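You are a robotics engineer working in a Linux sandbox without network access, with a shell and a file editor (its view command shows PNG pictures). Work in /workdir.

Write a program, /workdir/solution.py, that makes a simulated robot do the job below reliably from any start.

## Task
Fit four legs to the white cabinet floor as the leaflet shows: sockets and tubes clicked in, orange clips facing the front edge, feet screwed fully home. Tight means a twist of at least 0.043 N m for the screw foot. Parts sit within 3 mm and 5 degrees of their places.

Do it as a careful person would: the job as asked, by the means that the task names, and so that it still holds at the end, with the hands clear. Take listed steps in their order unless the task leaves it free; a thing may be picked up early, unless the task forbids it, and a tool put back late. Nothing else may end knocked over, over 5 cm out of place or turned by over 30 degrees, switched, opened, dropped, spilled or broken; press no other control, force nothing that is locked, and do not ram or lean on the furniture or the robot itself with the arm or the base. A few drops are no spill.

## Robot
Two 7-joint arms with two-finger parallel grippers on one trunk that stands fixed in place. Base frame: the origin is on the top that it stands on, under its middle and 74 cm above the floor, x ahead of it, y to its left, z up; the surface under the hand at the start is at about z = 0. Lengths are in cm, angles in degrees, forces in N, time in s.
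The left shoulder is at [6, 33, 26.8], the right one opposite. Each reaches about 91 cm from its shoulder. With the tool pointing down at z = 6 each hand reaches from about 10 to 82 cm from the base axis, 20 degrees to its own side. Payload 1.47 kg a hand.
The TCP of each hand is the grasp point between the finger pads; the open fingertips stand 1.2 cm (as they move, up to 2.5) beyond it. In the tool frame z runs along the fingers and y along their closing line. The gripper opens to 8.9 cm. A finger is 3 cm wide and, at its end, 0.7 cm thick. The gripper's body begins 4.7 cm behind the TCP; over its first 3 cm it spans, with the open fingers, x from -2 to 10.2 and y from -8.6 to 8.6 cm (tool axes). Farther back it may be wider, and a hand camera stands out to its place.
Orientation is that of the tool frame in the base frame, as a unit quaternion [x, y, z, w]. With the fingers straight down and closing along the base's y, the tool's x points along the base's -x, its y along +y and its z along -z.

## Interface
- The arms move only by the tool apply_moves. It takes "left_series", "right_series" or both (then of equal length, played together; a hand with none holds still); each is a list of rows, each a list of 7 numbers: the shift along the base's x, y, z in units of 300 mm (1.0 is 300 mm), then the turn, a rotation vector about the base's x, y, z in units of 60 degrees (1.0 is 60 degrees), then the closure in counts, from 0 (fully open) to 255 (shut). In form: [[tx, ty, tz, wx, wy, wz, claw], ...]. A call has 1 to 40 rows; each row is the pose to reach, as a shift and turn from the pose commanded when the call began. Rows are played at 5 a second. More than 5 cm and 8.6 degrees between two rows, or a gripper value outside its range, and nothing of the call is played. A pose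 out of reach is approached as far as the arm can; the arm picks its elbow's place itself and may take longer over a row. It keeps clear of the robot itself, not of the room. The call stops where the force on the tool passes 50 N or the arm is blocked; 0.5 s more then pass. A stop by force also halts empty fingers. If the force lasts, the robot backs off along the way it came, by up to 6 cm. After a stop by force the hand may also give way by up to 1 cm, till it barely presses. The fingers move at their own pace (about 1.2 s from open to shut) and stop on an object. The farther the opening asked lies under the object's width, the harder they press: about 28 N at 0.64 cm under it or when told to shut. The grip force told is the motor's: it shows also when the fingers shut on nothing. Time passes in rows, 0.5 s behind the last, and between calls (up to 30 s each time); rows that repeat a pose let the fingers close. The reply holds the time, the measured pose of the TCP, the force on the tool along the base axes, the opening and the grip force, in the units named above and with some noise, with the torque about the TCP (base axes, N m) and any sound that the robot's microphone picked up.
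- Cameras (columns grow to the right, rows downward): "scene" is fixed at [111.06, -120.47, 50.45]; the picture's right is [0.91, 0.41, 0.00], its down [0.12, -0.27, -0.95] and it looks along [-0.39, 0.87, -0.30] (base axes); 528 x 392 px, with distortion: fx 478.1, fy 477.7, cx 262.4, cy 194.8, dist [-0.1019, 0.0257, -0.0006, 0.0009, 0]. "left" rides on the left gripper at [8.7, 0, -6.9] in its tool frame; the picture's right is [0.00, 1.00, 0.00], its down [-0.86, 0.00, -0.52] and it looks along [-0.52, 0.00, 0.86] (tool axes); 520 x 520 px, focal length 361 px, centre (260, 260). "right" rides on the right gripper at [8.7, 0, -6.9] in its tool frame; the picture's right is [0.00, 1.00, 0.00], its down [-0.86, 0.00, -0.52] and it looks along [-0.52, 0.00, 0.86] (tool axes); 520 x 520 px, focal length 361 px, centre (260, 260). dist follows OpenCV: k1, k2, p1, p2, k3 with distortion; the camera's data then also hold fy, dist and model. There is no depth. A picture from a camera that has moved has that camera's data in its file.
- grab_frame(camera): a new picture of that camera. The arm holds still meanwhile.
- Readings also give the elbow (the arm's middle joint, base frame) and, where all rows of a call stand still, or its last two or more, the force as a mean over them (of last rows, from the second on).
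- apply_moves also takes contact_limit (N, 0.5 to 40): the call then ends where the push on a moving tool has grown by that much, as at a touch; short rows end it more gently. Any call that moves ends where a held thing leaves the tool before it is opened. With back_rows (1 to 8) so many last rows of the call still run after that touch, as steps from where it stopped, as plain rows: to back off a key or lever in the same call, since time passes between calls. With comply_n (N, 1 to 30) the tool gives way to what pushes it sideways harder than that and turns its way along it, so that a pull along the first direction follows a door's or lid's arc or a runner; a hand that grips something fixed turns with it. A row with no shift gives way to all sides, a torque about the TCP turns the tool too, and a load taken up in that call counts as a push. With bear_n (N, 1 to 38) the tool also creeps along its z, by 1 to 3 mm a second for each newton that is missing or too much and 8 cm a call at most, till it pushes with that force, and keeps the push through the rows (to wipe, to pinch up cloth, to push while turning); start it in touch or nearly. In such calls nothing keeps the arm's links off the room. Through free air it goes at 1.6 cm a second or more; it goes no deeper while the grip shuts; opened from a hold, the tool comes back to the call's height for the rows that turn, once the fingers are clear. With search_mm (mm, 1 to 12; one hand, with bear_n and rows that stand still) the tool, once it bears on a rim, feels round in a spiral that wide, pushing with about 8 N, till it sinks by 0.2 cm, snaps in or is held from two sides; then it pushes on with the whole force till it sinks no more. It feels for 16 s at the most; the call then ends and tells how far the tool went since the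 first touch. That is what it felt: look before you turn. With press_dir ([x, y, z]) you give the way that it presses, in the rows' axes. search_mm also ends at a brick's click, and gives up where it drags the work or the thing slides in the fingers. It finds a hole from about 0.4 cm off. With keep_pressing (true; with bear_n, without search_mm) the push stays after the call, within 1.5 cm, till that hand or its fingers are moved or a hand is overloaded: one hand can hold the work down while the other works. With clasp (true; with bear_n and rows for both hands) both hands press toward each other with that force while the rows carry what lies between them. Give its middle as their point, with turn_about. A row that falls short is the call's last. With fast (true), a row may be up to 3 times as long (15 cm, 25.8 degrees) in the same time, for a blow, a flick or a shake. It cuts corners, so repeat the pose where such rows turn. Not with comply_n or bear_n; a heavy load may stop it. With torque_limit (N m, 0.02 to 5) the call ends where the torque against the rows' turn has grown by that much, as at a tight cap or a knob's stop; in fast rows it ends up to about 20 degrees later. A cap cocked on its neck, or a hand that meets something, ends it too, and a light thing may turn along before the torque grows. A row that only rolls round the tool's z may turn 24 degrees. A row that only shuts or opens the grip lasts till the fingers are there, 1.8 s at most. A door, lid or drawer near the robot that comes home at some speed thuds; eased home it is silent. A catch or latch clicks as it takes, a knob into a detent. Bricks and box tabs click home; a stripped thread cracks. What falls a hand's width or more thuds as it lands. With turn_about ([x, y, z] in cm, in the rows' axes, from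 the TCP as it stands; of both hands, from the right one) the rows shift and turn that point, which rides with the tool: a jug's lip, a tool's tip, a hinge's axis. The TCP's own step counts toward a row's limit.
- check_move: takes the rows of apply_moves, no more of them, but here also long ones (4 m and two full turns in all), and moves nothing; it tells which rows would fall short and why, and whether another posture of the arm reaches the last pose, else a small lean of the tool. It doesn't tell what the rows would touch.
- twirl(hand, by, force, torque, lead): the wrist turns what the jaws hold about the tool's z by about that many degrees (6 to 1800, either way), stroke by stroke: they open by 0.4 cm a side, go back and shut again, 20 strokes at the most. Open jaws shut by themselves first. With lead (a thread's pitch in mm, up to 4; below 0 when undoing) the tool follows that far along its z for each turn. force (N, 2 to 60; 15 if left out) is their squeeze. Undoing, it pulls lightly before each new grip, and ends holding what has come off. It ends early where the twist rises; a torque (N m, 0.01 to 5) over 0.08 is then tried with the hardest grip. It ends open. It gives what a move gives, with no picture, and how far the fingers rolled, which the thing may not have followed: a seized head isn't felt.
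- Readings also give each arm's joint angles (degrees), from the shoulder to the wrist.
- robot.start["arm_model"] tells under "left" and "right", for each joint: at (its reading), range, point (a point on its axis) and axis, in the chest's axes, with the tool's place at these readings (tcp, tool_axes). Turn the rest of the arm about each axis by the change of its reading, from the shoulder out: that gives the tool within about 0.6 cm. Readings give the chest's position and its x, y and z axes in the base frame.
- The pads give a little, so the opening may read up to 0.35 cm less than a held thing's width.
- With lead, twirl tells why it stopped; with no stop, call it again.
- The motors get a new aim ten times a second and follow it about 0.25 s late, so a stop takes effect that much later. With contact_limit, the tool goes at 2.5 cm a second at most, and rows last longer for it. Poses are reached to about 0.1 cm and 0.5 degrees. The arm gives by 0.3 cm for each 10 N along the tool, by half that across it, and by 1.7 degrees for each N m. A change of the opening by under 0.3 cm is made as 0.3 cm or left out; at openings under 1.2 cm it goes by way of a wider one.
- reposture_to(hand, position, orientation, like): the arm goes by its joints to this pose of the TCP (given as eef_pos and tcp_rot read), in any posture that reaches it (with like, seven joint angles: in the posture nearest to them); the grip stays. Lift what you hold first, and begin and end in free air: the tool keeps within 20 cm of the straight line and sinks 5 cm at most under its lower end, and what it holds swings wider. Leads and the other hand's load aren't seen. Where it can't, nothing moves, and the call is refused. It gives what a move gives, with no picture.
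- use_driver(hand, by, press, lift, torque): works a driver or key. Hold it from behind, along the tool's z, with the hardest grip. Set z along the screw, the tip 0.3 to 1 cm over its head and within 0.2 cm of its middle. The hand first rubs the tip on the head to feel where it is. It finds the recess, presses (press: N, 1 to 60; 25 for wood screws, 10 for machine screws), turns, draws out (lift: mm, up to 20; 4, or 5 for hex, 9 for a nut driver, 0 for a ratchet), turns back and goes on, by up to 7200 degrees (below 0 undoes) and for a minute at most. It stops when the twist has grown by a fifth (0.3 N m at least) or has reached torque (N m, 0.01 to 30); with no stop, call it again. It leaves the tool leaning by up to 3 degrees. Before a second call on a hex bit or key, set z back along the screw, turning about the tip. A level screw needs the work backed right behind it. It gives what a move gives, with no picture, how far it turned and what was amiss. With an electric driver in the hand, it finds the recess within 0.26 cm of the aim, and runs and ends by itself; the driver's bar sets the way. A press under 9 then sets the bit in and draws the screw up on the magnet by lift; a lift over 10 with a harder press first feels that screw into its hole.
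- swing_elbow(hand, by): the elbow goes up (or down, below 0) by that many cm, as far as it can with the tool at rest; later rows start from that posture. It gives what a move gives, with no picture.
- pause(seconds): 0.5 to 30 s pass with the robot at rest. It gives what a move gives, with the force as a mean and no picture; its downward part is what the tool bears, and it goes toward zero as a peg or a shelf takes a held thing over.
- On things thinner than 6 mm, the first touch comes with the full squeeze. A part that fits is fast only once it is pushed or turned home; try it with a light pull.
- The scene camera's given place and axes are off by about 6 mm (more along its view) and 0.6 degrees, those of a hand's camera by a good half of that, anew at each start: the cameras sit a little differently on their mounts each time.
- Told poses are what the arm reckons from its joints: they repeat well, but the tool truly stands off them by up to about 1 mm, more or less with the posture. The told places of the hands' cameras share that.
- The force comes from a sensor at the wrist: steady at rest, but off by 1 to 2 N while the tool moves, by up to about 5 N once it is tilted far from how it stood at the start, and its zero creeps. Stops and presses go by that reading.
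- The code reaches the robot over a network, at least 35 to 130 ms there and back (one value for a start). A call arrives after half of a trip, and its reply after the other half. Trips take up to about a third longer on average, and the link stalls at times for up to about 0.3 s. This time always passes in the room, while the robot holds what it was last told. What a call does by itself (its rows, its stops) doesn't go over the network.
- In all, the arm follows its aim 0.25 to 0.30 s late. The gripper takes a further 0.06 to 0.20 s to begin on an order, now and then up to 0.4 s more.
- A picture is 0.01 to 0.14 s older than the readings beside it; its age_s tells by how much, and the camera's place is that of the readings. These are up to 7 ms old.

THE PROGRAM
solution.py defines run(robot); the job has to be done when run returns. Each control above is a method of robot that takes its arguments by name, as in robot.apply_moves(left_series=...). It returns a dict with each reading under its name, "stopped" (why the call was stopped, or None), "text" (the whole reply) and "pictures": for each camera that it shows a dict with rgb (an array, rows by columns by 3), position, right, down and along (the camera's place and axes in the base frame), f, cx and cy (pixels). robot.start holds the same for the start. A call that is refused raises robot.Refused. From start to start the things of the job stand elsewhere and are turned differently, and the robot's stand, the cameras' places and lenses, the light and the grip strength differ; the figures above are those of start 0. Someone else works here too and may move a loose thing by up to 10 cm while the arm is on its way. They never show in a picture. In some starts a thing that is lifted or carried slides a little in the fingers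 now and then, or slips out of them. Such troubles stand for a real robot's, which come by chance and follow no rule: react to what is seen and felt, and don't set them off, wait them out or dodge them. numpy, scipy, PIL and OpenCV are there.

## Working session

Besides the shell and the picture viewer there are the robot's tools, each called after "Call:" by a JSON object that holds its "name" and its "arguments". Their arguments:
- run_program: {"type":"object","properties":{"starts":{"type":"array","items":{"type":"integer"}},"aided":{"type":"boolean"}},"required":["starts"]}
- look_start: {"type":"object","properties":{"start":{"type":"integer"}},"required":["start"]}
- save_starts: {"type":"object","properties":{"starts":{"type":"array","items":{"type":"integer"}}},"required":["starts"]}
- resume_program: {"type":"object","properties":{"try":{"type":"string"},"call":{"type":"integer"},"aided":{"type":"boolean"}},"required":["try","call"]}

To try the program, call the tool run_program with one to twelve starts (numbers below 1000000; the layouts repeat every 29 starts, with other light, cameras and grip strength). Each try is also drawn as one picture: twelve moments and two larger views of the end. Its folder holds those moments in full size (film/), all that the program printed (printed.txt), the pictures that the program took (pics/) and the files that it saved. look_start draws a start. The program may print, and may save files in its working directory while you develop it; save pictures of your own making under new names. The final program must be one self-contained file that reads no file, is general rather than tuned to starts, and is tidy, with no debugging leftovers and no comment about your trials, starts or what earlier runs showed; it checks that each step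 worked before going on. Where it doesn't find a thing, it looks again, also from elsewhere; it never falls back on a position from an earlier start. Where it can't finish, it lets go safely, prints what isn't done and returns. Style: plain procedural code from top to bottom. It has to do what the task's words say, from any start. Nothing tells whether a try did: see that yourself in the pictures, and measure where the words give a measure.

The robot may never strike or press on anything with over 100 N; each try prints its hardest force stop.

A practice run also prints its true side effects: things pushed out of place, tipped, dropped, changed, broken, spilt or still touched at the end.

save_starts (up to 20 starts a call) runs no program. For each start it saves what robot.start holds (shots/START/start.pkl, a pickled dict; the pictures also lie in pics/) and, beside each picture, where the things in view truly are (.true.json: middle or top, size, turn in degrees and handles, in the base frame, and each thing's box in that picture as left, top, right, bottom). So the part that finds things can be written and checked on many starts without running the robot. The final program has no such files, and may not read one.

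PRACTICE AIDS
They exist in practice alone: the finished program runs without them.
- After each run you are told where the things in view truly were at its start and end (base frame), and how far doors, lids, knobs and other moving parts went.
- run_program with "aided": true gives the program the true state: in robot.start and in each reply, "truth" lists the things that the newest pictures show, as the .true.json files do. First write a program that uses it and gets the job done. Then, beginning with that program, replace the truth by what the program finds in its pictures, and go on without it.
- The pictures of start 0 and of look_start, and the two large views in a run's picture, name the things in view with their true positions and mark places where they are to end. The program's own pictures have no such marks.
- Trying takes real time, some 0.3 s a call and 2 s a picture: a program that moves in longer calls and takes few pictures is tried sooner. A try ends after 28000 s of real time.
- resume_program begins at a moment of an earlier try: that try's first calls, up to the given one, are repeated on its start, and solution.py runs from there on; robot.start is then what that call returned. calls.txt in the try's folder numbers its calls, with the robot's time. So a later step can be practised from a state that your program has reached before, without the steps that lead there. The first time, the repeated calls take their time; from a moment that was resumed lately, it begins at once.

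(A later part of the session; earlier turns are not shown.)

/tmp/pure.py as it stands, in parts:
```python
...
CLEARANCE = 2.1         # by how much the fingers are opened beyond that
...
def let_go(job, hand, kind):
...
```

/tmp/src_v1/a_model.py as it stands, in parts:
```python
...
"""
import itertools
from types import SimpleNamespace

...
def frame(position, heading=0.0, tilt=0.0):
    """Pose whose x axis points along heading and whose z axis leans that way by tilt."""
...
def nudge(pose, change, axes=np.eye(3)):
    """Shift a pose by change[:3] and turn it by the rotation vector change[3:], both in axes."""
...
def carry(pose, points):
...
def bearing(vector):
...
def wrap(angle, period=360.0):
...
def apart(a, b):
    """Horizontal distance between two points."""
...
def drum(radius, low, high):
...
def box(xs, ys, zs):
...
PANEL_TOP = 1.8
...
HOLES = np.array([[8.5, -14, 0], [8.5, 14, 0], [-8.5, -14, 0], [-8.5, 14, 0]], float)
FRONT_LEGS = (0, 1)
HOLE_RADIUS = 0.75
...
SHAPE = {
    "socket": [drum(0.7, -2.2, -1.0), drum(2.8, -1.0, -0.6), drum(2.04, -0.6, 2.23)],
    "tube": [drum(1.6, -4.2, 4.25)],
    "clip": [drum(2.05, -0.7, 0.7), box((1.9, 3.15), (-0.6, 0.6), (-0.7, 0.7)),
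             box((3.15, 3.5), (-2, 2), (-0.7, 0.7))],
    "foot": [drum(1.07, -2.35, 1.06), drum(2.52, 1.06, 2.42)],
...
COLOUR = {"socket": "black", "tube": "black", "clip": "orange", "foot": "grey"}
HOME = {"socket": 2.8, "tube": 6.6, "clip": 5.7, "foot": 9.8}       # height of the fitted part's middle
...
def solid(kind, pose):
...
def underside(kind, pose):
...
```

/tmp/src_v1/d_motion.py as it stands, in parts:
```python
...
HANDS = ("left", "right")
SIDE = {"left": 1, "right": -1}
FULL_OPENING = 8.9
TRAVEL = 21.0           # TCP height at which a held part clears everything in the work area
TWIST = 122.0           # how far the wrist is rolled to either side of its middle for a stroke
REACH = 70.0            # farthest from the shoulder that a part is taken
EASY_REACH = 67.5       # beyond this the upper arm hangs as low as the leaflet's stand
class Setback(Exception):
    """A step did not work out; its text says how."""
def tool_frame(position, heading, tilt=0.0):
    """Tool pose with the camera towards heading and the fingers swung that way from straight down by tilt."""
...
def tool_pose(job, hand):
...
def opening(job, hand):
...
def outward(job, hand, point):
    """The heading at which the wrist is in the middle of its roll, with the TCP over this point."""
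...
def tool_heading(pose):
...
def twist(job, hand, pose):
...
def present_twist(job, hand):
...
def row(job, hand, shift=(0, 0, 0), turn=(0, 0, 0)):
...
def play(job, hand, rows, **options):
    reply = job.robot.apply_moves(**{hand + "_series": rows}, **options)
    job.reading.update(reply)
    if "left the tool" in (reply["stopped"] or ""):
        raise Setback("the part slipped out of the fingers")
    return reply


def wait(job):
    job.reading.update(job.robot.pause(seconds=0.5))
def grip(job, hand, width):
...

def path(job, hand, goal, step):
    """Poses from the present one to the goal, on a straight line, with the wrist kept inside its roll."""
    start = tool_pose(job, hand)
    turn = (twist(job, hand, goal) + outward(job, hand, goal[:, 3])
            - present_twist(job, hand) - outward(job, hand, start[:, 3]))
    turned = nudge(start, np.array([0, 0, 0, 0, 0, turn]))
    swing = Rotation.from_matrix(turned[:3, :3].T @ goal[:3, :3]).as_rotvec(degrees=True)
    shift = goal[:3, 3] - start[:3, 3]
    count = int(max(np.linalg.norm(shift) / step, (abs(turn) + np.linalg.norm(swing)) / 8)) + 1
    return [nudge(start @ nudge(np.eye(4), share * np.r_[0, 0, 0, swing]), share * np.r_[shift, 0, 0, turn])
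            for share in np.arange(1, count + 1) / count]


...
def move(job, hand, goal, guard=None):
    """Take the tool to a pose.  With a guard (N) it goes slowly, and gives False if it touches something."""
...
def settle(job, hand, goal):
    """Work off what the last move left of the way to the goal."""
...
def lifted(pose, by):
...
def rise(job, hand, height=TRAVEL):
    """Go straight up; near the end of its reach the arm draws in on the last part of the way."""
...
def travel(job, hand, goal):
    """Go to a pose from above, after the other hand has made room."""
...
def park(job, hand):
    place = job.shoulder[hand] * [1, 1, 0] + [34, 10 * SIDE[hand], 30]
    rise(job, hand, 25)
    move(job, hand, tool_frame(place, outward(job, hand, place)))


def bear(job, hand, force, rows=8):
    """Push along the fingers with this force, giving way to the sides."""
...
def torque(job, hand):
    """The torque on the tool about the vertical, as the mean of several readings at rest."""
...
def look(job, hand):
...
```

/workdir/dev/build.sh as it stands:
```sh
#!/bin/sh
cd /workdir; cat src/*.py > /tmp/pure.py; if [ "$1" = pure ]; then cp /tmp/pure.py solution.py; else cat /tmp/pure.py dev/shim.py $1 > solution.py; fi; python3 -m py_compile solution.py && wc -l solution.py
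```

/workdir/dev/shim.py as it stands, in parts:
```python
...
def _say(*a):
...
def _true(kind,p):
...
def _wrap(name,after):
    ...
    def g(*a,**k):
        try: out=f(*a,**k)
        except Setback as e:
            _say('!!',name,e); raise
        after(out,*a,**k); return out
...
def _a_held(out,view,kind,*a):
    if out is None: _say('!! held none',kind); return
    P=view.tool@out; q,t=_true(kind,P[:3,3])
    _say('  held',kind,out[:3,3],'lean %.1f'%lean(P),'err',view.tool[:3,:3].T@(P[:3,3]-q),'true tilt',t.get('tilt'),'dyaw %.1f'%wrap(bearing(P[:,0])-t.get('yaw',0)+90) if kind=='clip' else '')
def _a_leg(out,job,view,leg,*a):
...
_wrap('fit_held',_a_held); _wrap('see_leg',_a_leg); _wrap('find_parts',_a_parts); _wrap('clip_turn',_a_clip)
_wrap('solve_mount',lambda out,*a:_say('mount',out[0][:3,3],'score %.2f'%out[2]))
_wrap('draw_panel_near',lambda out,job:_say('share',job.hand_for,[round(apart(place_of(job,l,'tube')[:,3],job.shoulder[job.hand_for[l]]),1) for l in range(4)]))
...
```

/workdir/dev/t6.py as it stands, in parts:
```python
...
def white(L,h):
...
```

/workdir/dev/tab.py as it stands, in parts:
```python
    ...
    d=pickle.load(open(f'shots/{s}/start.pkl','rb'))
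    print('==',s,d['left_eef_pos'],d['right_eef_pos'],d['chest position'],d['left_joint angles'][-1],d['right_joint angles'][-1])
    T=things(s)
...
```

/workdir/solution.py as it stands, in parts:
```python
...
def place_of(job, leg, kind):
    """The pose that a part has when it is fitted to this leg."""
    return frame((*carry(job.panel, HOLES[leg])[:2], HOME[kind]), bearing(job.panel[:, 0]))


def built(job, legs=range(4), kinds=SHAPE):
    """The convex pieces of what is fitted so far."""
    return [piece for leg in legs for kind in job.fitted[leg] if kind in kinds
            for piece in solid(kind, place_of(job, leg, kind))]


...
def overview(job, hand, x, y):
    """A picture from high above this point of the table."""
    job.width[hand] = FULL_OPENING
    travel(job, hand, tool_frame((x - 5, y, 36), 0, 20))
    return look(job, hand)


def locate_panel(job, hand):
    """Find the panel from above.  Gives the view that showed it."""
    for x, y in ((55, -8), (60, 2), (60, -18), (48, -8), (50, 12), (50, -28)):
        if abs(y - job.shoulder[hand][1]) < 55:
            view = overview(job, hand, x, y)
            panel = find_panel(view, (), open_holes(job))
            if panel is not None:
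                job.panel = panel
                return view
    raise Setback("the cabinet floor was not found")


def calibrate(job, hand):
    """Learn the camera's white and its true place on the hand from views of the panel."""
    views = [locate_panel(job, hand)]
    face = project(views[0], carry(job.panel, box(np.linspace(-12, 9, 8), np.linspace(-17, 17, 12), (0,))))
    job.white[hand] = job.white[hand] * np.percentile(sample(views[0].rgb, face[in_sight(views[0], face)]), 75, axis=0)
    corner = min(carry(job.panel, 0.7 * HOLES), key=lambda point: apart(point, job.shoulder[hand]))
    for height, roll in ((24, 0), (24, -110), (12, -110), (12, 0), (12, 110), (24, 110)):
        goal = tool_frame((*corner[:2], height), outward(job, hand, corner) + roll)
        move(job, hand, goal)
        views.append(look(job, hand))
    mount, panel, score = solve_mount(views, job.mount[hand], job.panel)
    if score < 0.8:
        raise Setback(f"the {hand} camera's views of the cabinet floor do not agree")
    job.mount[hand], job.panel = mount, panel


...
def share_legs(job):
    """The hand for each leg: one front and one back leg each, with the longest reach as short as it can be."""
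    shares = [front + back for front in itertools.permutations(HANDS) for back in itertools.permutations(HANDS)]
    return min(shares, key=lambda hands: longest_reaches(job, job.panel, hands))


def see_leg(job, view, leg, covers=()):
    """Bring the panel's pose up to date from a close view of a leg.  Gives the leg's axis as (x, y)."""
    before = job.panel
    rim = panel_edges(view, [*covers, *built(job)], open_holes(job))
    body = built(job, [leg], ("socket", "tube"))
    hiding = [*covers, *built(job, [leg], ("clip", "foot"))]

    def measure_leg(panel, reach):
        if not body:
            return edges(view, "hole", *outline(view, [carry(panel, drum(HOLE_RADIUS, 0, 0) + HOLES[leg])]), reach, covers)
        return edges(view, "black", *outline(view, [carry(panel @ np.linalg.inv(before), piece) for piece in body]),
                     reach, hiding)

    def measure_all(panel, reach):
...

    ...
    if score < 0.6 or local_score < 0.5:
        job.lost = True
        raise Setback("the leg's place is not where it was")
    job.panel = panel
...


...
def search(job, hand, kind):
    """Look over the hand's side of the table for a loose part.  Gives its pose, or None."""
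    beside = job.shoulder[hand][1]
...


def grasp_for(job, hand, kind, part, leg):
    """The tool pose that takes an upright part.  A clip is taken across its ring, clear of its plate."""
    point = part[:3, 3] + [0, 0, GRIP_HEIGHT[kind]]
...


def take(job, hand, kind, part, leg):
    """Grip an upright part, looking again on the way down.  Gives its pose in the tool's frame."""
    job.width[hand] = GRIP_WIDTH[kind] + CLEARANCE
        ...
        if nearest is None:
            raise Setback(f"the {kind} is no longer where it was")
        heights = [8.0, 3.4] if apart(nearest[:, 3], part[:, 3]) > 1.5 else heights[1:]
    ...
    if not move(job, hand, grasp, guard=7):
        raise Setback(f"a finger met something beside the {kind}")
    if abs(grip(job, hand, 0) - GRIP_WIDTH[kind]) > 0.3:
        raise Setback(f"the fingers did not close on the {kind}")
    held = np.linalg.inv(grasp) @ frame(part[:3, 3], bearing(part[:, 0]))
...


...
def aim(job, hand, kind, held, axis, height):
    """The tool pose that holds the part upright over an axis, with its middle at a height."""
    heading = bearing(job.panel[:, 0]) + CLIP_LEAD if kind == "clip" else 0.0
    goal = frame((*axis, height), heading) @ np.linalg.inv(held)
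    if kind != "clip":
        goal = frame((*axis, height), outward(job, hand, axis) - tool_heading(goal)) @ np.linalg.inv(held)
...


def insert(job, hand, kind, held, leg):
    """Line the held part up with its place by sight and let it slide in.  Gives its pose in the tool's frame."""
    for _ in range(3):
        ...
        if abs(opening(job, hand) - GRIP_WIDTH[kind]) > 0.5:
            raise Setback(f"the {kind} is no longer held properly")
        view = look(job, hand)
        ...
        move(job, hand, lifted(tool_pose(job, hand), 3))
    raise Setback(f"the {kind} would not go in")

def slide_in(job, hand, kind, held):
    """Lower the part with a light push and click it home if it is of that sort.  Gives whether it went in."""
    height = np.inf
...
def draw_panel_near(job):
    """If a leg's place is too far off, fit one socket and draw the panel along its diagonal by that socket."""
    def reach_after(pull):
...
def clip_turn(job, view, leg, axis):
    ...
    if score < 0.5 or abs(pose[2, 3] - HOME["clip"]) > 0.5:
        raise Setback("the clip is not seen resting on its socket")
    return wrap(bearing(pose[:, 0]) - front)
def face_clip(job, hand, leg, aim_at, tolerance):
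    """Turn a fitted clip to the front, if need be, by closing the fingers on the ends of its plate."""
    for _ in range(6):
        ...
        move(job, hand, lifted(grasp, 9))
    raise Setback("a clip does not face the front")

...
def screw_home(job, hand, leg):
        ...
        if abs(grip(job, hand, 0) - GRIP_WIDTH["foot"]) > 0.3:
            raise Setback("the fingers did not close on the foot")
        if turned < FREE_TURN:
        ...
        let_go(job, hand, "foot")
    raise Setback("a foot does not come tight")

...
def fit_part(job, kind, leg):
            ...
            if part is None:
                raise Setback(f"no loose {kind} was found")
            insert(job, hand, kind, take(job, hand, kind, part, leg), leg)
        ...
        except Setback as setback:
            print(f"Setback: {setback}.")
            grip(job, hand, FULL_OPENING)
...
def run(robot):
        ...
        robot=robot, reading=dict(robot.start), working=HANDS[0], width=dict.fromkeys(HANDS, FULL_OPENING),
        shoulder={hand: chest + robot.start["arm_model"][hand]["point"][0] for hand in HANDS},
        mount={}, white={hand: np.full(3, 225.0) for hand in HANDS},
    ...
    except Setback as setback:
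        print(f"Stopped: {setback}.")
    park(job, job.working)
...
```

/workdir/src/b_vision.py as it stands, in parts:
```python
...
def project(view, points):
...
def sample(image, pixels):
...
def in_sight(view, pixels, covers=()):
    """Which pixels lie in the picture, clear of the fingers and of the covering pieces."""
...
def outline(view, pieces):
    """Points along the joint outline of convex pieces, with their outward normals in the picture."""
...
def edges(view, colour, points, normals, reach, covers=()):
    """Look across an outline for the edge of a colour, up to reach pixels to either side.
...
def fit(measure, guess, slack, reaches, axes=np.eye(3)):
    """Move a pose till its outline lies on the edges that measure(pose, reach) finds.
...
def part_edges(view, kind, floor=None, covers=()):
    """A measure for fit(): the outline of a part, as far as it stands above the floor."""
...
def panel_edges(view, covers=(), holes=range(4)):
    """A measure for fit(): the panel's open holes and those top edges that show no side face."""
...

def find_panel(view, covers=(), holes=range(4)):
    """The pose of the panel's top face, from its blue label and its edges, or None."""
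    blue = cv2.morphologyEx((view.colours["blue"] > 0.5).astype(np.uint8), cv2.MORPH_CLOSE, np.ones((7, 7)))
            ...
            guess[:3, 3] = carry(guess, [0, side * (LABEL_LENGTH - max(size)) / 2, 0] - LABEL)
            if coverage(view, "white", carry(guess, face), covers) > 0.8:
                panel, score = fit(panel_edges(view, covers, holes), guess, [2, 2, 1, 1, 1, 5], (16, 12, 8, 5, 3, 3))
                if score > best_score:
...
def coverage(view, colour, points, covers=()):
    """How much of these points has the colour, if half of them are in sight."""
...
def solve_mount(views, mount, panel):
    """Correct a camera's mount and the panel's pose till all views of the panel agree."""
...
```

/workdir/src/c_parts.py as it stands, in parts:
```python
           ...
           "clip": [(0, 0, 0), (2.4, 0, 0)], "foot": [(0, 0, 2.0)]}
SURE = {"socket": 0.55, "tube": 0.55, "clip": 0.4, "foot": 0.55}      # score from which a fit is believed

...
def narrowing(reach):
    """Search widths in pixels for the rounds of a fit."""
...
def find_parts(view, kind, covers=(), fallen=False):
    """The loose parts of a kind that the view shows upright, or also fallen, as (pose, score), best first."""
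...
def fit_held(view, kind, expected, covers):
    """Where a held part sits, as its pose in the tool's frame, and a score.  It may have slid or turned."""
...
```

```bash
cd /workdir; cp -r src /tmp/src_v2; python3 - <<'E'
import re
p='src/c_parts.py'; s=open(p).read()
s=s.replace('SURE = {"socket": 0.55, "tube": 0.55, "clip": 0.4, "foot": 0.55}      #','SURE = {"socket": 0.7, "tube": 0.6, "clip": 0.4, "foot": 0.55}      #')
open(p,'w').write(s)
p='src/b_vision.py'; s=open(p).read()
s=s.replace('''def find_panel(view, covers=(), holes=range(4)):
    """The pose of the panel's top face, from its blue label and its edges, or None."""''','''def find_panel(view, covers=(), legs=(), holes=range(4)):
    """The pose of the panel's top face, from its blue label and its edges, or None.

    legs are the convex pieces that stand on it, in its own frame; holes are those still open.
    """''')
s=s.replace('''            if coverage(view, "white", carry(guess, face), covers) > 0.8:
                panel, score = fit(panel_edges(view, covers, holes), guess''','''            hiding = [*covers, *(carry(guess, piece) for piece in legs)]
            if coverage(view, "white", carry(guess, face), hiding) > 0.8:
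                panel, score = fit(panel_edges(view, hiding, holes), guess''')
open(p,'w').write(s)
p='src/d_motion.py'; s=open(p).read()
s=s.replace('''    reply = job.robot.apply_moves(**{hand + "_series": rows}, **options)
    job.reading.update(reply)
    if "left the tool" in (reply["stopped"] or ""):
        raise''','''    try:
        reply = job.robot.apply_moves(**{hand + "_series": rows}, **options)
    except job.robot.Refused as refusal:
        raise Setback(f"a move was refused: {refusal}") from refusal
    job.reading.update(reply)
    if "left the tool" in (reply["stopped"] or ""):
        job.held = None
        raise''')
s=s.replace('''def path(job, hand, goal, step):''','''def let_go(job, hand):
    """Open shut fingers just far enough to clear what they hold."""
    job.held = None
    if not job.width[hand]:
        grip(job, hand, min(opening(job, hand) + CLEARANCE, FULL_OPENING))


def path(job, hand, goal, step):''')
s=s.replace('''TRAVEL = 21.0 ''','''CLEARANCE = 2.1         # by how much the fingers are opened beyond a part's width
TRAVEL = 21.0 ''')
open(p,'w').write(s)
E
cat > src/e_job.py <<'E'


# ---------------------------------------------------------------- keeping track of the work

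def place_of(job, leg, kind):
    """The pose that a part has when it is fitted to this leg."""
    return frame((*carry(job.panel, HOLES[leg])[:2], HOME[kind]), bearing(job.panel[:, 0]))


def built(job, legs=range(4), kinds=SHAPE):
    """The convex pieces of what is fitted so far."""
    return [piece for leg in legs for kind in job.fitted[leg] if kind in kinds
            for piece in solid(kind, place_of(job, leg, kind))]


def in_hand(job, view):
    """The convex pieces of the part that is held, if there is one."""
    return solid(job.held.kind, view.tool @ job.held.pose) if job.held else []


def open_holes(job):
    return [leg for leg in range(4) if not job.fitted[leg]]


def overview(job, hand, x, y):
    """A picture from high above this point of the table."""
    if not job.held:
        job.width[hand] = FULL_OPENING
    travel(job, hand, tool_frame((x - 5, y, 36), 0, 20))
    return look(job, hand)


def locate_panel(job, hand):
    """Find the panel from above.  Gives the view that showed it."""
    legs = [carry(np.linalg.inv(job.panel), piece) for piece in built(job)]
    for x, y in ((55, -8), (60, 2), (60, -18), (48, -8), (50, 12), (50, -28)):
        if abs(y - job.shoulder[hand][1]) < 55:
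            view = overview(job, hand, x, y)
            panel = find_panel(view, in_hand(job, view), legs, open_holes(job))
            if panel is not None:
                job.panel, job.lost = panel, False
                return view
    raise Setback("the cabinet floor was not found")


def calibrate(job, hand):
    """Learn the camera's white and its true place on the hand from views of the panel."""
    views = [locate_panel(job, hand)]
    face = project(views[0], carry(job.panel, box(np.linspace(-12, 9, 8), np.linspace(-17, 17, 12), (0,))))
    job.white[hand] = job.white[hand] * np.percentile(sample(views[0].rgb, face[in_sight(views[0], face)]), 75, axis=0)
    corner = min(carry(job.panel, 0.7 * HOLES), key=lambda point: apart(point, job.shoulder[hand]))
    for height, roll in ((24, 0), (24, -110), (12, -110), (12, 0), (12, 110), (24, 110)):
        goal = tool_frame((*corner[:2], height), outward(job, hand, corner) + roll)
        move(job, hand, goal)
        views.append(look(job, hand))
    mount, panel, score = solve_mount(views, job.mount[hand], job.panel)
    if score < 0.8:
        raise Setback(f"the {hand} camera's views of the cabinet floor do not agree")
    job.mount[hand], job.panel = mount, panel


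def longest_reaches(job, panel, hands):
    return sorted((apart(hole, job.shoulder[hand]) for hole, hand in zip(carry(panel, HOLES), hands)), reverse=True)


def share_legs(job):
    """The hand for each leg: one front and one back leg each, with the longest reach as short as it can be."""
    shares = [front + back for front in itertools.permutations(HANDS) for back in itertools.permutations(HANDS)]
    return min(shares, key=lambda hands: longest_reaches(job, job.panel, hands))


def see_leg(job, view, leg):
    """Bring the panel's pose up to date from a close view of a leg.  Gives the leg's axis as (x, y)."""
    before, covers = job.panel, in_hand(job, view)
    rim = panel_edges(view, [*covers, *built(job)], open_holes(job))
    body = built(job, [leg], ("socket", "tube"))
    hiding = [*covers, *built(job, [leg], ("clip", "foot"))]

    def measure_leg(panel, reach):
        if not body:
            return edges(view, "hole", *outline(view, [carry(panel, drum(HOLE_RADIUS, 0, 0) + HOLES[leg])]), reach, covers)
        return edges(view, "black", *outline(view, [carry(panel @ np.linalg.inv(before), piece) for piece in body]),
                     reach, hiding)

    def measure_all(panel, reach):
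        return tuple(np.concatenate(pair) for pair in zip(rim(panel, reach), measure_leg(panel, reach)))

    panel, score = max((fit(measure_all, before, [2, 2, 0, 0, 0, 4], narrowing(reach)) for reach in (10, 40)),
                       key=lambda result: result[1])
    local, local_score = fit(measure_leg, panel, [0.2, 0.2, 0, 0, 0, 0], (4, 3, 3))
    if score < 0.6 or local_score < 0.5:
        job.lost = True
        raise Setback("the leg's place is not where it was")
    job.panel = panel
    return carry(local, HOLES[leg])[:2]


def view_leg(job, hand, leg):
    """Look at a leg with the empty hand, from the front if the wrist allows.  Gives the view and the leg's axis."""
    place = place_of(job, leg, "foot")
    middle = outward(job, hand, place[:, 3])
    heading = middle + np.clip(wrap(bearing(place[:, 0]) - middle), -TWIST, TWIST)
    travel(job, hand, tool_frame((*place[:2, 3], 17.5), heading))
    view = look(job, hand)
    return view, see_leg(job, view, leg)


# ---------------------------------------------------------------- taking a part

GRIP_HEIGHT = {"socket": 2.2, "tube": 3.3, "clip": 2.1, "foot": 2.9}        # TCP above the part's middle
GRIP_WIDTH = {"socket": 4.08, "tube": 3.2, "clip": 4.08, "foot": 5.08}


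def loose_parts(job, hand, view, kind):
    legs = carry(job.panel, HOLES)
    return [pose for pose, _ in find_parts(view, kind, built(job))
            if apart(pose[:, 3], job.shoulder[hand]) < REACH
            and all(apart(pose[:, 3], legs[leg]) > 3 for leg in range(4) if job.fitted[leg])]


def search(job, hand, kind):
    """Look over the hand's side of the table for a loose part.  Gives its pose, or None."""
    beside = job.shoulder[hand][1]
    for x, y in ((55, beside - 8), (55, beside - 25 * SIDE[hand] - 8), (45, beside - 8), (64, beside - 8)):
        parts = loose_parts(job, hand, overview(job, hand, x, y), kind)
        if parts:
            return min(parts, key=lambda pose: apart(pose[:, 3], job.shoulder[hand]))
    return None


def grasp_for(job, hand, kind, part, leg):
    """The tool pose that takes an upright part.  A clip is taken across its ring, clear of its plate."""
    point = part[:3, 3] + [0, 0, GRIP_HEIGHT[kind]]
    if kind != "clip":
        return tool_frame(point, outward(job, hand, point))
    place = lifted(place_of(job, leg, kind), GRIP_HEIGHT[kind])
    turn = min((0, 180), key=lambda turn: max(
        abs(twist(job, hand, tool_frame(pose[:3, 3], bearing(pose[:, 0]) + turn))) for pose in (part, place)))
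    return tool_frame(point, bearing(part[:, 0]) + turn)


def take(job, hand, kind, part, leg):
    """Grip an upright part, looking again on the way down."""
    job.width[hand] = GRIP_WIDTH[kind] + CLEARANCE
    heights = [8.0, 3.4]
    for _ in range(8):
        grasp = grasp_for(job, hand, kind, part, leg)
        travel(job, hand, lifted(grasp, heights[0]))
        seen = loose_parts(job, hand, look(job, hand), kind)
        nearest = min(seen, key=lambda pose: apart(pose[:, 3], part[:, 3]), default=None)
        if nearest is None:
            raise Setback(f"the {kind} is no longer where it was")
        heights = [8.0, 3.4] if apart(nearest[:, 3], part[:, 3]) > 1.5 else heights[1:]
        part = nearest
        if not heights:
            break
    grasp = grasp_for(job, hand, kind, part, leg)
    move(job, hand, lifted(grasp, 3.4))
    if not move(job, hand, grasp, guard=7):
        raise Setback(f"a finger met something beside the {kind}")
    if abs(grip(job, hand, 0) - GRIP_WIDTH[kind]) > 0.3:
        raise Setback(f"the fingers did not close on the {kind}")
    job.held = SimpleNamespace(kind=kind, pose=np.linalg.inv(grasp) @ frame(part[:3, 3], bearing(part[:, 0])))
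    rise(job, hand)


def put_down(job, hand):
    """Set the held part down on the free middle of the panel."""
    spot = job.panel[:3, 3] - [3, 0, 0]
    goal = tool_frame(spot, outward(job, hand, spot))
    goal = lifted(goal, PANEL_TOP - underside(job.held.kind, goal @ job.held.pose))
    travel(job, hand, lifted(goal, 2.5))
    move(job, hand, goal, guard=5)
    let_go(job, hand)
    rise(job, hand)


# ---------------------------------------------------------------- fitting a part

ENTRY = {"socket": 4.0, "tube": 9.3, "clip": 11.6, "foot": 13.3}    # height of its middle where it first touches
RESTING = {"socket": 3.7, "tube": 6.7, "clip": 5.7, "foot": 11.0}   # the same once it has slid in
LOOKOUT = {"socket": 9.3, "tube": 14.7, "clip": 18.2, "foot": 16.1}  # the same for a clear view of the place
CLIP_LEAD = 1.0         # tightening the foot can only turn a clip clockwise, so it is set this far the other way


def aim(job, hand, axis, height, roll):
    """The tool pose that holds the part upright over an axis, with its middle at a height.

    A clip faces the front; with any other part the wrist stands this roll from its middle.
    """
    heading = bearing(job.panel[:, 0]) + CLIP_LEAD
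    goal = frame((*axis, height), heading) @ np.linalg.inv(job.held.pose)
    if job.held.kind != "clip":
        heading += outward(job, hand, axis) + roll - tool_heading(goal)
    return frame((*axis, height), heading) @ np.linalg.inv(job.held.pose)


def insert(job, hand, leg):
    """Line the held part up with its place by sight and let it slide in."""
    kind = job.held.kind
    for roll, needed in ((0, 0.6), (70, 0.6), (-70, 0.6), (0, 0.3)):
        lookout = aim(job, hand, place_of(job, leg, kind)[:2, 3], LOOKOUT[kind], roll)
        travel(job, hand, nudge(lookout, np.array([-2.5, 0, 0, 0, 0, 0]), lookout[:3, :3]))
        if abs(opening(job, hand) - GRIP_WIDTH[kind]) > 0.5:
            job.held = None
            raise Setback(f"the {kind} is no longer held")
        view = look(job, hand)
        pose, score = fit_held(view, kind, job.held.pose, built(job) if COLOUR[kind] == "black" else ())
        if score < needed:
            continue
        job.held.pose = pose
        above = aim(job, hand, see_leg(job, view, leg), ENTRY[kind] + 0.4, roll)
        move(job, hand, lifted(above, 1.6))
        if move(job, hand, above, guard=7):
            settle(job, hand, above)
            if slide_in(job, hand):
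                return
        move(job, hand, lifted(above, 2.5))
    raise Setback(f"the {kind} would not go in")


def slide_in(job, hand):
    """Lower the part with a light push and click it home if it is of that sort.  Gives whether it went in."""
    kind, height = job.held.kind, np.inf
    for _ in range(5):
        bear(job, hand, 5, 30 if kind == "clip" else 14)
        before, height = height, (tool_pose(job, hand) @ job.held.pose)[2, 3]
        if height < RESTING[kind] + 0.2 or height > before - 0.1:
            break
    if height > RESTING[kind] + 0.5:
        return False
    if kind in ("socket", "tube"):
        clicked = any("snap" in bear(job, hand, force)["text"] for force in (12, 18, 22, 25, 28))
        bear(job, hand, 2)
        return clicked
    return True


def fit_part(job, hand, kind, leg):
    """Fetch a part and fit it to a leg.  The opened fingers stay around it."""
    if not job.held:
        part = search(job, hand, kind)
        if part is None:
            raise Setback(f"no loose {kind} was found")
        take(job, hand, kind, part, leg)
    insert(job, hand, leg)
    job.fitted[leg].append(kind)
    let_go(job, hand)


def draw_panel_near(job):
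    """If a leg's place is too far off, fit one socket and draw the panel along its diagonal by that socket."""
    def reach_after(pull):
        return longest_reaches(job, nudge(job.panel, np.r_[pull[1], 0, 0, 0]), job.hand_for)[0]

    ways = HOLES @ job.panel[:3, :3].T / np.linalg.norm(HOLES[0])
    pulls = [(leg, length * ways[leg]) for length in np.arange(0, 4.1, 0.5) for leg in range(4)]
    leg, shift = min(pulls, key=lambda pull: max(reach_after(pull), EASY_REACH))
    if not shift.any():
        return
    hand = job.hand_for[leg]
    persist(job, hand, fit_part, "socket", leg)
    grip(job, hand, 0)
    move(job, hand, nudge(tool_pose(job, hand), np.r_[shift, 0, 0, 0]), guard=15)
    let_go(job, hand)
    job.lost = True


# ---------------------------------------------------------------- clips and feet

FREE_TURN = 950.0       # a foot runs free for about this far
TIGHT = 0.043           # N m; at about three times this the whole leg turns in the panel


def clip_turn(job, view, leg, axis):
    """By how much a fitted clip is turned from the front."""
    tube = [np.maximum(piece, [-np.inf, -np.inf, HOME["clip"] + 0.7]) for piece in built(job, [leg], ("tube", "foot"))]
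    front = bearing(job.panel[:, 0])
    measure = part_edges(view, "clip", None, tube)
    pose, score = max((fit(measure, frame((*axis, HOME["clip"]), front + turn), [0.1, 0.1, 0.3, 0, 0, 20], narrowing(12))
                       for turn in range(-60, 61, 20)), key=lambda result: result[1])
    if score < 0.5 or abs(pose[2, 3] - HOME["clip"]) > 0.5:
        raise Setback("the clip is not seen resting on its socket")
    return wrap(bearing(pose[:, 0]) - front)


def face_clip(job, hand, leg, aim_at, tolerance):
    """Turn a fitted clip to the front, if need be, by closing the fingers on the ends of its plate."""
    for _ in range(6):
        view, axis = view_leg(job, hand, leg)
        error = clip_turn(job, view, leg, axis)
        if abs(error - aim_at) < tolerance:
            return
        heading = bearing(job.panel[:, 0]) + error + np.clip(aim_at - error, -15, 15)
        point = carry(frame((*axis, HOME["clip"] + 2.4), heading), [3.8, 0, 0])
        grasp = min((tool_frame(point, heading + turn) for turn in (0, 180)),
                    key=lambda pose: abs(twist(job, hand, pose)))
        job.width[hand] = 7.0
        travel(job, hand, lifted(grasp, 8))
        if move(job, hand, grasp, guard=7):
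            settle(job, hand, grasp)
            grip(job, hand, 4.05)
            grip(job, hand, 7.0)
        move(job, hand, lifted(grasp, 9))
    raise Setback("a clip does not face the front")


def foot_height(view, axis):
    """The height of the middle of a foot that stands on this axis, as the view shows it."""
    def measure(pose, reach):
        return edges(view, "grey", *outline(view, solid("foot", pose)[1:]), reach)

    pose, score = max((fit(measure, frame((*axis, height)), [0.05, 0.05, 0.4, 0, 0, 0], narrowing(8))
                       for height in np.arange(HOME["foot"], ENTRY["foot"], 0.6)), key=lambda result: result[1])
    if score < 0.4:
        raise Setback("the foot is not seen on its tube")
    return pose[2, 3]


def tighten(job, hand, idle):
    """Go on in small steps from where the foot began to bind, up to its stop.  Gives whether it is tight."""
    loads = []
    for _ in range(20):
        loads.append(roll(job, hand, -1.9, 2)[hand + "_moment"][2] - idle)
        load = np.mean(loads[-3:])
        if load > TIGHT + 0.028 or (len(loads) > 4 and load < 0.01):
            break
    return load > TIGHT + 0.012


def turn_foot(job, hand, free_turn):
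    """Turn the foot between the open fingers clockwise, stroke by stroke.  Gives whether it came tight."""
    for _ in range(9):
        roll(job, hand, TWIST - present_twist(job, hand), 23)
        if abs(grip(job, hand, 0) - GRIP_WIDTH["foot"]) > 0.3:
            raise Setback("the fingers did not close on the foot")
        tight = False
        if free_turn > 0:
            stopped = roll(job, hand, -2 * TWIST, 20, bear_n=3, torque_limit=0.05)["stopped"]
            free_turn = 0 if stopped else free_turn - 2 * TWIST
        else:
            idle = torque(job, hand)
            tight = roll(job, hand, -155, 4, bear_n=3, torque_limit=0.03)["stopped"] and tighten(job, hand, idle)
        let_go(job, hand)
        if tight:
            return True
    return False


def screw_home(job, hand, leg):
    """Screw a foot in till it is tight and is seen to be down on its tube."""
    free_turn = FREE_TURN
    if tool_pose(job, hand)[2, 3] > RESTING["foot"] + GRIP_HEIGHT["foot"] + 2.5:
        view, axis = view_leg(job, hand, leg)
        grasp = tool_frame((*axis, foot_height(view, axis) + GRIP_HEIGHT["foot"]), outward(job, hand, axis))
        job.width[hand], free_turn = GRIP_WIDTH["foot"] + CLEARANCE, 0
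        move(job, hand, lifted(grasp, 4))
        if not move(job, hand, grasp, guard=7):
            raise Setback("a finger met something beside the foot")
    if not turn_foot(job, hand, free_turn):
        raise Setback("a foot does not come tight")
    if foot_height(*view_leg(job, hand, leg)) > HOME["foot"] + 0.35:
        raise Setback("a foot is tight before it is home")
    job.fitted[leg].append("tight")


# ---------------------------------------------------------------- the job

def persist(job, hand, step, *details):
    """Do a step.  After a setback get clear, find the panel again if need be, and try anew."""
    for attempt in range(6):
        try:
            if attempt:
                get_clear(job)
            if job.lost:
                locate_panel(job, hand)
            return step(job, hand, *details)
        except Setback as setback:
            print(f"Setback: {setback}.")
    raise Setback("a step failed six times over")


def get_clear(job):
    if not job.held:
        let_go(job, job.working)
    rise(job, job.working)


def assemble(job):
    for hand in HANDS:
        park(job, hand)
    for hand in HANDS:
        persist(job, hand, calibrate)
    job.hand_for = share_legs(job)
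    draw_panel_near(job)
    for kind in SHAPE:
        legs = [leg for leg in (FRONT_LEGS if kind == "clip" else range(4)) if kind not in job.fitted[leg]]
        for leg in sorted(legs, key=lambda leg: job.hand_for[leg] != job.working):
            persist(job, job.hand_for[leg], fit_part, kind, leg)
            if kind == "clip":
                persist(job, job.hand_for[leg], face_clip, leg, CLIP_LEAD, 2.0)
            if kind == "foot":
                persist(job, job.hand_for[leg], screw_home, leg)
    for leg in sorted(FRONT_LEGS, key=lambda leg: job.hand_for[leg] != job.working):
        persist(job, job.hand_for[leg], face_clip, leg, 0.0, 3.5)
        job.fitted[leg].append("facing")


def report(job):
    """Print what isn't done."""
    wanted = {"socket": "socket clicked in", "tube": "tube clicked in", "clip": "clip fitted",
              "foot": "foot set in", "tight": "foot screwed home", "facing": "clip seen to face the front"}
    for leg, done in enumerate(job.fitted):
        front = leg in FRONT_LEGS
        missing = [text for step, text in wanted.items()
                   if step not in done and (front or step not in ("clip", "facing"))]
        state = "not done: " + ", ".join(missing) if missing else "done"
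        print(f"Leg {leg + 1} ({'front' if front else 'back'}): {state}.")


def withdraw(job):
    get_clear(job)
    if job.held:
        put_down(job, job.working)
    park(job, job.working)


def run(robot):
    chest = np.array(robot.start["chest position"])
    job = SimpleNamespace(
        robot=robot, reading=dict(robot.start), working=HANDS[0], width=dict.fromkeys(HANDS, FULL_OPENING),
        shoulder={hand: chest + robot.start["arm_model"][hand]["point"][0] for hand in HANDS},
        mount={}, white={hand: np.full(3, 225.0) for hand in HANDS},
        panel=np.eye(4), lost=False, held=None, hand_for=None, fitted=[[] for _ in HOLES])
    for stage in (assemble, withdraw):
        try:
            stage(job)
        except Setback as setback:
            print(f"Stopped: {setback}.")
    report(job)
E
python3 - <<'E'
p='/workdir/dev/shim.py'; s=open(p).read()
s=s.replace('''    if out is None: _say('!! held none',kind); return
    P=view.tool@out; q,t''','''    out,sc=out
    P=view.tool@out; q,t''').replace("_say('  held',kind,out[:3,3],","_say('  held',kind,out[:3,3],'score %.2f'%sc,")
s=s.replace("_wrap('solve_mount'","_wrap('foot_height',lambda out,view,axis:_say('  foot height %.2f'%out,'true',_true('foot',axis)[0]))\n_wrap('solve_mount'")
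s=s.replace("""        try: out=f(*a,**k)""","""        try: out=f(*a,**k)""")
s+='''
_tighten=tighten
def tighten(job,hand,idle):
    global roll
    r0=roll; L=[]
    def r(*a,**k):
        o=r0(*a,**k); L.append(o[hand+'_moment'][2]-idle); return o
    roll=r
    try: return _tighten(job,hand,idle)
    finally: roll=r0; _say('load',np.round(L,2),'idle %.3f'%idle)
'''
open(p,'w').write(s)
E
cat > /tmp/x.py <<'E'
def assemble(job):
    _ST['job']=job
    for h in HANDS: print(job.reading[h+'_joint angles'],job.reading[h+'_elbow'],job.reading[h+'_eef_pos'])
    job.working='right'
def withdraw(job): pass
def report(job): pass
E
dev/build.sh /tmp/x.py
```

```text
1149 solution.py
```

Call:
{"name": "resume_program", "arguments": {"try": "runs/017_start14", "call": 859}}

```text
start 14: the program ran to its end; ended at 1246 s after 0 calls; force stops 0; side effects: legs leaflet is still touched; picture: runs/020_start14/film.png
truly, at the start (base frame, cm): cabinet floor panel middle [55.7, -3.1, 0.9], turned -176.0 degrees; toe kick clip middle [63.6, -41.3, 2.9], turned 171.0 degrees; toe kick clip middle [65.5, 22.4, 2.9], turned -9.0 degrees; leg socket middle [55.1, -45.2, 3.2], turned 81.0 degrees; leg tube middle [47.7, -44.1, 4.7], turned 81.0 degrees; screw foot middle [40.1, -43.0, 2.9], turned 81.0 degrees; leg socket middle [57.2, 20.1, 3.2], turned 81.0 degrees; leg tube middle [49.8, 21.3, 4.7], turned 81.0 degrees; screw foot middle [42.2, 22.6, 2.9], turned 81.0 degrees; leg socket middle [56.5, -36.5, 3.2], turned 81.0 degrees; leg tube middle [49.0, -35.4, 4.7], turned 81.0 degrees; screw foot middle [41.4, -34.3, 2.9], turned 81.0 degrees; leg socket middle [58.7, 28.8, 3.2], turned 81.0 degrees; leg tube middle [51.3, 30.0, 4.7],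 turned 81.0 degrees; screw foot middle [43.7, 31.3, 2.9], turned 81.0 degrees; right leg board middle [54.0, 25.1, 1.1], turned 81.0 degrees
truly, at the end (base frame, cm): cabinet floor panel middle [54.3, -2.7, 0.9], turned -176.0 degrees; toe kick clip middle [39.6, 5.4, 5.7], turned -177.0 degrees; toe kick clip middle [67.6, 7.5, 5.7], turned -178.0 degrees; leg socket middle [68.9, -10.1, 2.8], turned 100.0 degrees; leg tube middle [68.9, -10.1, 6.6], turned 102.0 degrees; screw foot middle [68.9, -10.1, 9.8], turned 102.0 degrees; leg socket middle [67.6, 6.9, 2.8], turned 68.0 degrees; leg tube middle [41.0, -12.3, 6.6], turned 39.0 degrees; screw foot middle [67.6, 6.9, 9.8], turned 70.0 degrees; leg socket middle [39.7, 4.7, 2.8], turned 126.0 degrees; leg tube middle [39.7, 4.7, 6.6], turned 128.0 degrees; screw foot middle [39.7, 4.7, 9.8], turned 127.0 degrees; leg socket middle [41.0, -12.3, 2.8], turned 28.0 degrees; leg tube middle [67.6, 6.9, 6.6], turned 58.0 degrees; screw foot middle [41.0, -12.3, 9.8], turned 26.0 degrees; left leg board middle [51.8, -40.3, 1.1], turned 81.0 degrees
[15.2, -27.3, -25.6, 128.2, -11.6, 77.1, 11.1] [-2.29, 37.61, 55.02] [40.03, 42.97, 29.99]
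[-23.1, -24.7, 5.5, 128.9, 2.4, 75.4, -2.5] [-0.71, -29.58, 55.6] [39.96, -43.01, 30.01]
```

```bash
cd /workdir; cat > /tmp/x.py <<'E'
def assemble(job):
    _ST['job']=job
    h='right'
    q=[19.4, -28.4, -28.8, 128.2, -13.4, 77.5, 12.8]
    r=job.robot.reposture_to(hand=h,position=job.reading[h+'_eef_pos'],orientation=job.reading[h+'_tcp_rot'],like=q); job.reading.update(r)
    print(r['stopped'],job.reading[h+'_joint angles'],job.reading[h+'_elbow'],job.reading[h+'_eef_pos'])
    c=job.robot.check_move(right_series=[row(job,h,(60,0,0))]); print({k:v for k,v in c.items()})
    c=job.robot.check_move(right_series=[row(job,h,(6,0,0))]); print({k:v for k,v in c.items()})
def withdraw(job): pass
def report(job): pass
E
dev/build.sh /tmp/x.py
```

```text
1153 solution.py
```

Call:
{"name": "resume_program", "arguments": {"try": "runs/017_start14", "call": 859}}

```text
start 14: the program ran to its end; ended at 1248 s after 3 calls; force stops 0; side effects: none; picture: runs/021_start14/film.png
truly, at the start (base frame, cm): cabinet floor panel middle [55.7, -3.1, 0.9], turned -176.0 degrees; toe kick clip middle [63.6, -41.3, 2.9], turned 171.0 degrees; toe kick clip middle [65.5, 22.4, 2.9], turned -9.0 degrees; leg socket middle [55.1, -45.2, 3.2], turned 81.0 degrees; leg tube middle [47.7, -44.1, 4.7], turned 81.0 degrees; screw foot middle [40.1, -43.0, 2.9], turned 81.0 degrees; leg socket middle [57.2, 20.1, 3.2], turned 81.0 degrees; leg tube middle [49.8, 21.3, 4.7], turned 81.0 degrees; screw foot middle [42.2, 22.6, 2.9], turned 81.0 degrees; leg socket middle [56.5, -36.5, 3.2], turned 81.0 degrees; leg tube middle [49.0, -35.4, 4.7], turned 81.0 degrees; screw foot middle [41.4, -34.3, 2.9], turned 81.0 degrees; leg socket middle [58.7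, 28.8, 3.2], turned 81.0 degrees; leg tube middle [51.3, 30.0, 4.7], turned 81.0 degrees; screw foot middle [43.7, 31.3, 2.9], turned 81.0 degrees; right leg board middle [54.0, 25.1, 1.1], turned 81.0 degrees
truly, at the end (base frame, cm): cabinet floor panel middle [54.3, -2.7, 0.9], turned -176.0 degrees; toe kick clip middle [39.6, 5.4, 5.7], turned -177.0 degrees; toe kick clip middle [67.6, 7.5, 5.7], turned -178.0 degrees; leg socket middle [68.9, -10.1, 2.8], turned 100.0 degrees; leg tube middle [68.9, -10.1, 6.6], turned 102.0 degrees; screw foot middle [68.9, -10.1, 9.8], turned 102.0 degrees; leg socket middle [67.6, 6.9, 2.8], turned 68.0 degrees; leg tube middle [41.0, -12.3, 6.6], turned 39.0 degrees; screw foot middle [67.6, 6.9, 9.8], turned 70.0 degrees; leg socket middle [39.7, 4.7, 2.8], turned 126.0 degrees; leg tube middle [39.7, 4.7, 6.6], turned 128.0 degrees; screw foot middle [39.7, 4.7, 9.8], turned 127.0 degrees; leg socket middle [41.0, -12.3, 2.8], turned 28.0 degrees; leg tube middle [67.6, 6.9, 6.6], turned 58.0 degrees; screw foot middle [41.0, -12.3, 9.8], turned 26.0 degrees; left leg board middle [51.8, -40.3, 1.1], turned 81.0 degrees
None [17.4, -28.3, -27.4, 128.7, -12.7, 76.8, 12.0] [-2.6, -38.19, 54.8] [39.96, -43.04, 29.98]
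{'stopped': None, 'text': 'right hand would fall short: row 1 (row 1: the arm is stretched; short by 28.4 cm and 0.0 degrees; no clear posture reaches the last pose from here)', 'right hand would fall short': 'row 1 (row 1: the arm is stretched; short by 28.4 cm and 0.0 degrees; no clear posture reaches the last pose from here)', 'pictures': {}}
{'stopped': None, 'text': 'every row is in reach', 'every row is in reach': '', 'pictures': {}}
```

```bash
cd /workdir; grep -c leant runs/017_*/dbg.txt; python3 - <<'E'
import pickle,numpy as np
for n in (14,3,9):
    L=pickle.load(open(f'runs/017_start{n}/log.pkl','rb'))
    for h in ('left','right'):
        E=[e for e in L if e['h']==h]
        E.sort(key=lambda e:e['r'][h+'_joint angles'][0])
        print(n,h,[(e['r'][h+'_joint angles'][:3],np.round(e['r'][h+'_eef_pos']).tolist()) for e in E[:4]])
E
python3 - <<'E'
import cv2,numpy as np,glob
ims=[cv2.imread(f) for f in sorted(glob.glob('/workdir/runs/020_start14/film/*'))[-1:]+sorted(glob.glob('/workdir/runs/021_start14/film/*'))[-1:]]
print([i.shape for i in ims])
h,w=ims[0].shape[:2]
cv2.imwrite('/workdir/pics/m1.png',np.hstack([cv2.resize(i[:h//2,w//2:],None,fx=2,fy=2) for i in ims]))
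E
```

```text
runs/017_start14/dbg.txt:0
runs/017_start15/dbg.txt:0
runs/017_start2/dbg.txt:0
runs/017_start3/dbg.txt:0
runs/017_start7/dbg.txt:0
runs/017_start9/dbg.txt:0
14 left [([-0.8, 7.3, 41.1], [45.0, 2.0, 24.0]), ([2.1, 17.0, 38.1], [45.0, 2.0, 12.0]), ([4.6, 6.9, 35.2], [45.0, 2.0, 24.0]), ([12.2, 41.6, 15.0], [67.0, 9.0, 20.0])]
14 right [([-16.1, -14.1, -0.3], [40.0, -43.0, 13.0]), ([-15.8, -7.6, -0.4], [40.0, -43.0, 9.0]), ([-12.3, -21.4, 0.0], [50.0, -41.0, 36.0]), ([-11.0, -21.2, -1.0], [50.0, -41.0, 36.0])]
3 left [([12.7, 5.3, 27.9], [44.0, 1.0, 24.0]), ([14.1, 14.2, 26.7], [44.0, 1.0, 12.0]), ([16.6, 4.6, 23.6], [44.0, 1.0, 24.0]), ([24.2, 43.0, -24.2], [69.0, 26.0, 8.0])]
3 right [([-8.5, 6.4, -10.4], [49.0, -48.0, 11.0]), ([-8.3, 1.5, -10.4], [49.0, -47.0, 16.0]), ([-8.2, -8.4, -16.1], [41.0, -49.0, 14.0]), ([-7.9, -2.3, -16.3], [41.0, -49.0, 9.0])]
9 left [([-3.3, 35.4, 66.2], [46.0, -8.0, 24.0]), ([-1.6, 43.1, 60.0], [46.0, -8.0, 12.0]), ([8.2, 26.7, 47.3], [46.0, -8.0, 24.0]), ([11.8, 26.4, -2.2], [61.0, 23.0, 9.0])]
9 right [([-14.2, 27.8, 24.0], [66.0, -28.0, 20.0]), ([-8.4, 12.5, -8.2], [53.0, -47.0, 11.0]), ([-8.0, 7.8, -8.4], [53.0, -47.0, 16.0]), ([-7.7, 27.1, -8.6], [60.0, -48.0, 9.0])]
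[(400, 640, 3), (400, 640, 3)]
```

View /workdir/pics/m1.png

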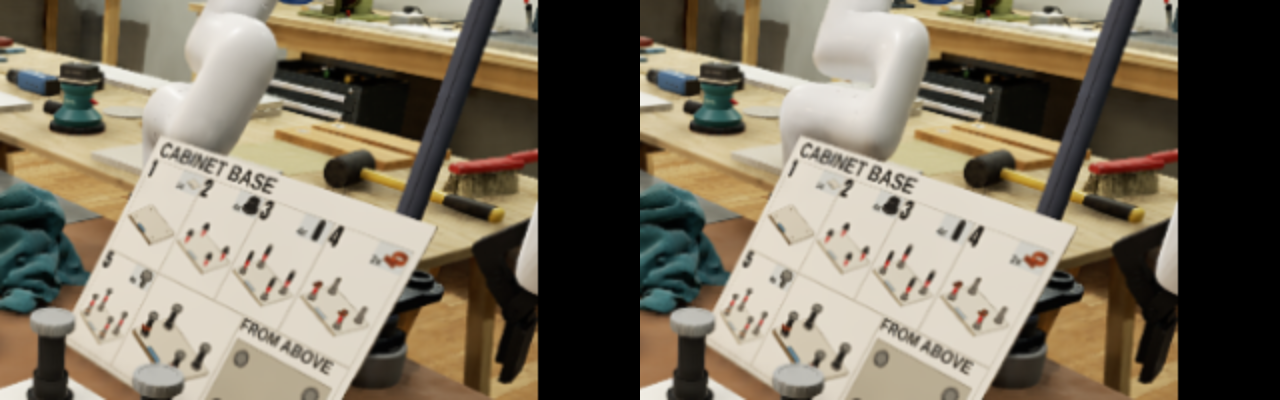

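```bash
cd /workdir; python3 - <<'E'
p='src/d_motion.py'; s=open(p).read()
s=s.replace('''    place = job.shoulder[hand] * [1, 1, 0] + [34, 10 * SIDE[hand], 30]
    rise(job, hand, 25)
    move(job, hand, tool_frame(place, outward(job, hand, place)))
''','''    """Take a hand aside, with the elbow out: that turns the shoulder's housing away from the leaflet."""
    place = job.shoulder[hand] * [1, 1, 0] + [34, 10 * SIDE[hand], 30]
    rise(job, hand, 25)
    move(job, hand, tool_frame(place, outward(job, hand, place)))
    with contextlib.suppress(job.robot.Refused):
        job.reading.update(job.robot.reposture_to(
            hand=hand, position=job.reading[hand + "_eef_pos"], orientation=job.reading[hand + "_tcp_rot"],
            like=[25, -30, -32, 128, -15, 78, 15]))
''')
open(p,'w').write(s)
p='src/a_model.py'; s=open(p).read()
s=s.replace('import itertools\n','import contextlib\nimport itertools\n')
open(p,'w').write(s)
E
dev/build.sh
```

```text
1149 solution.py
```

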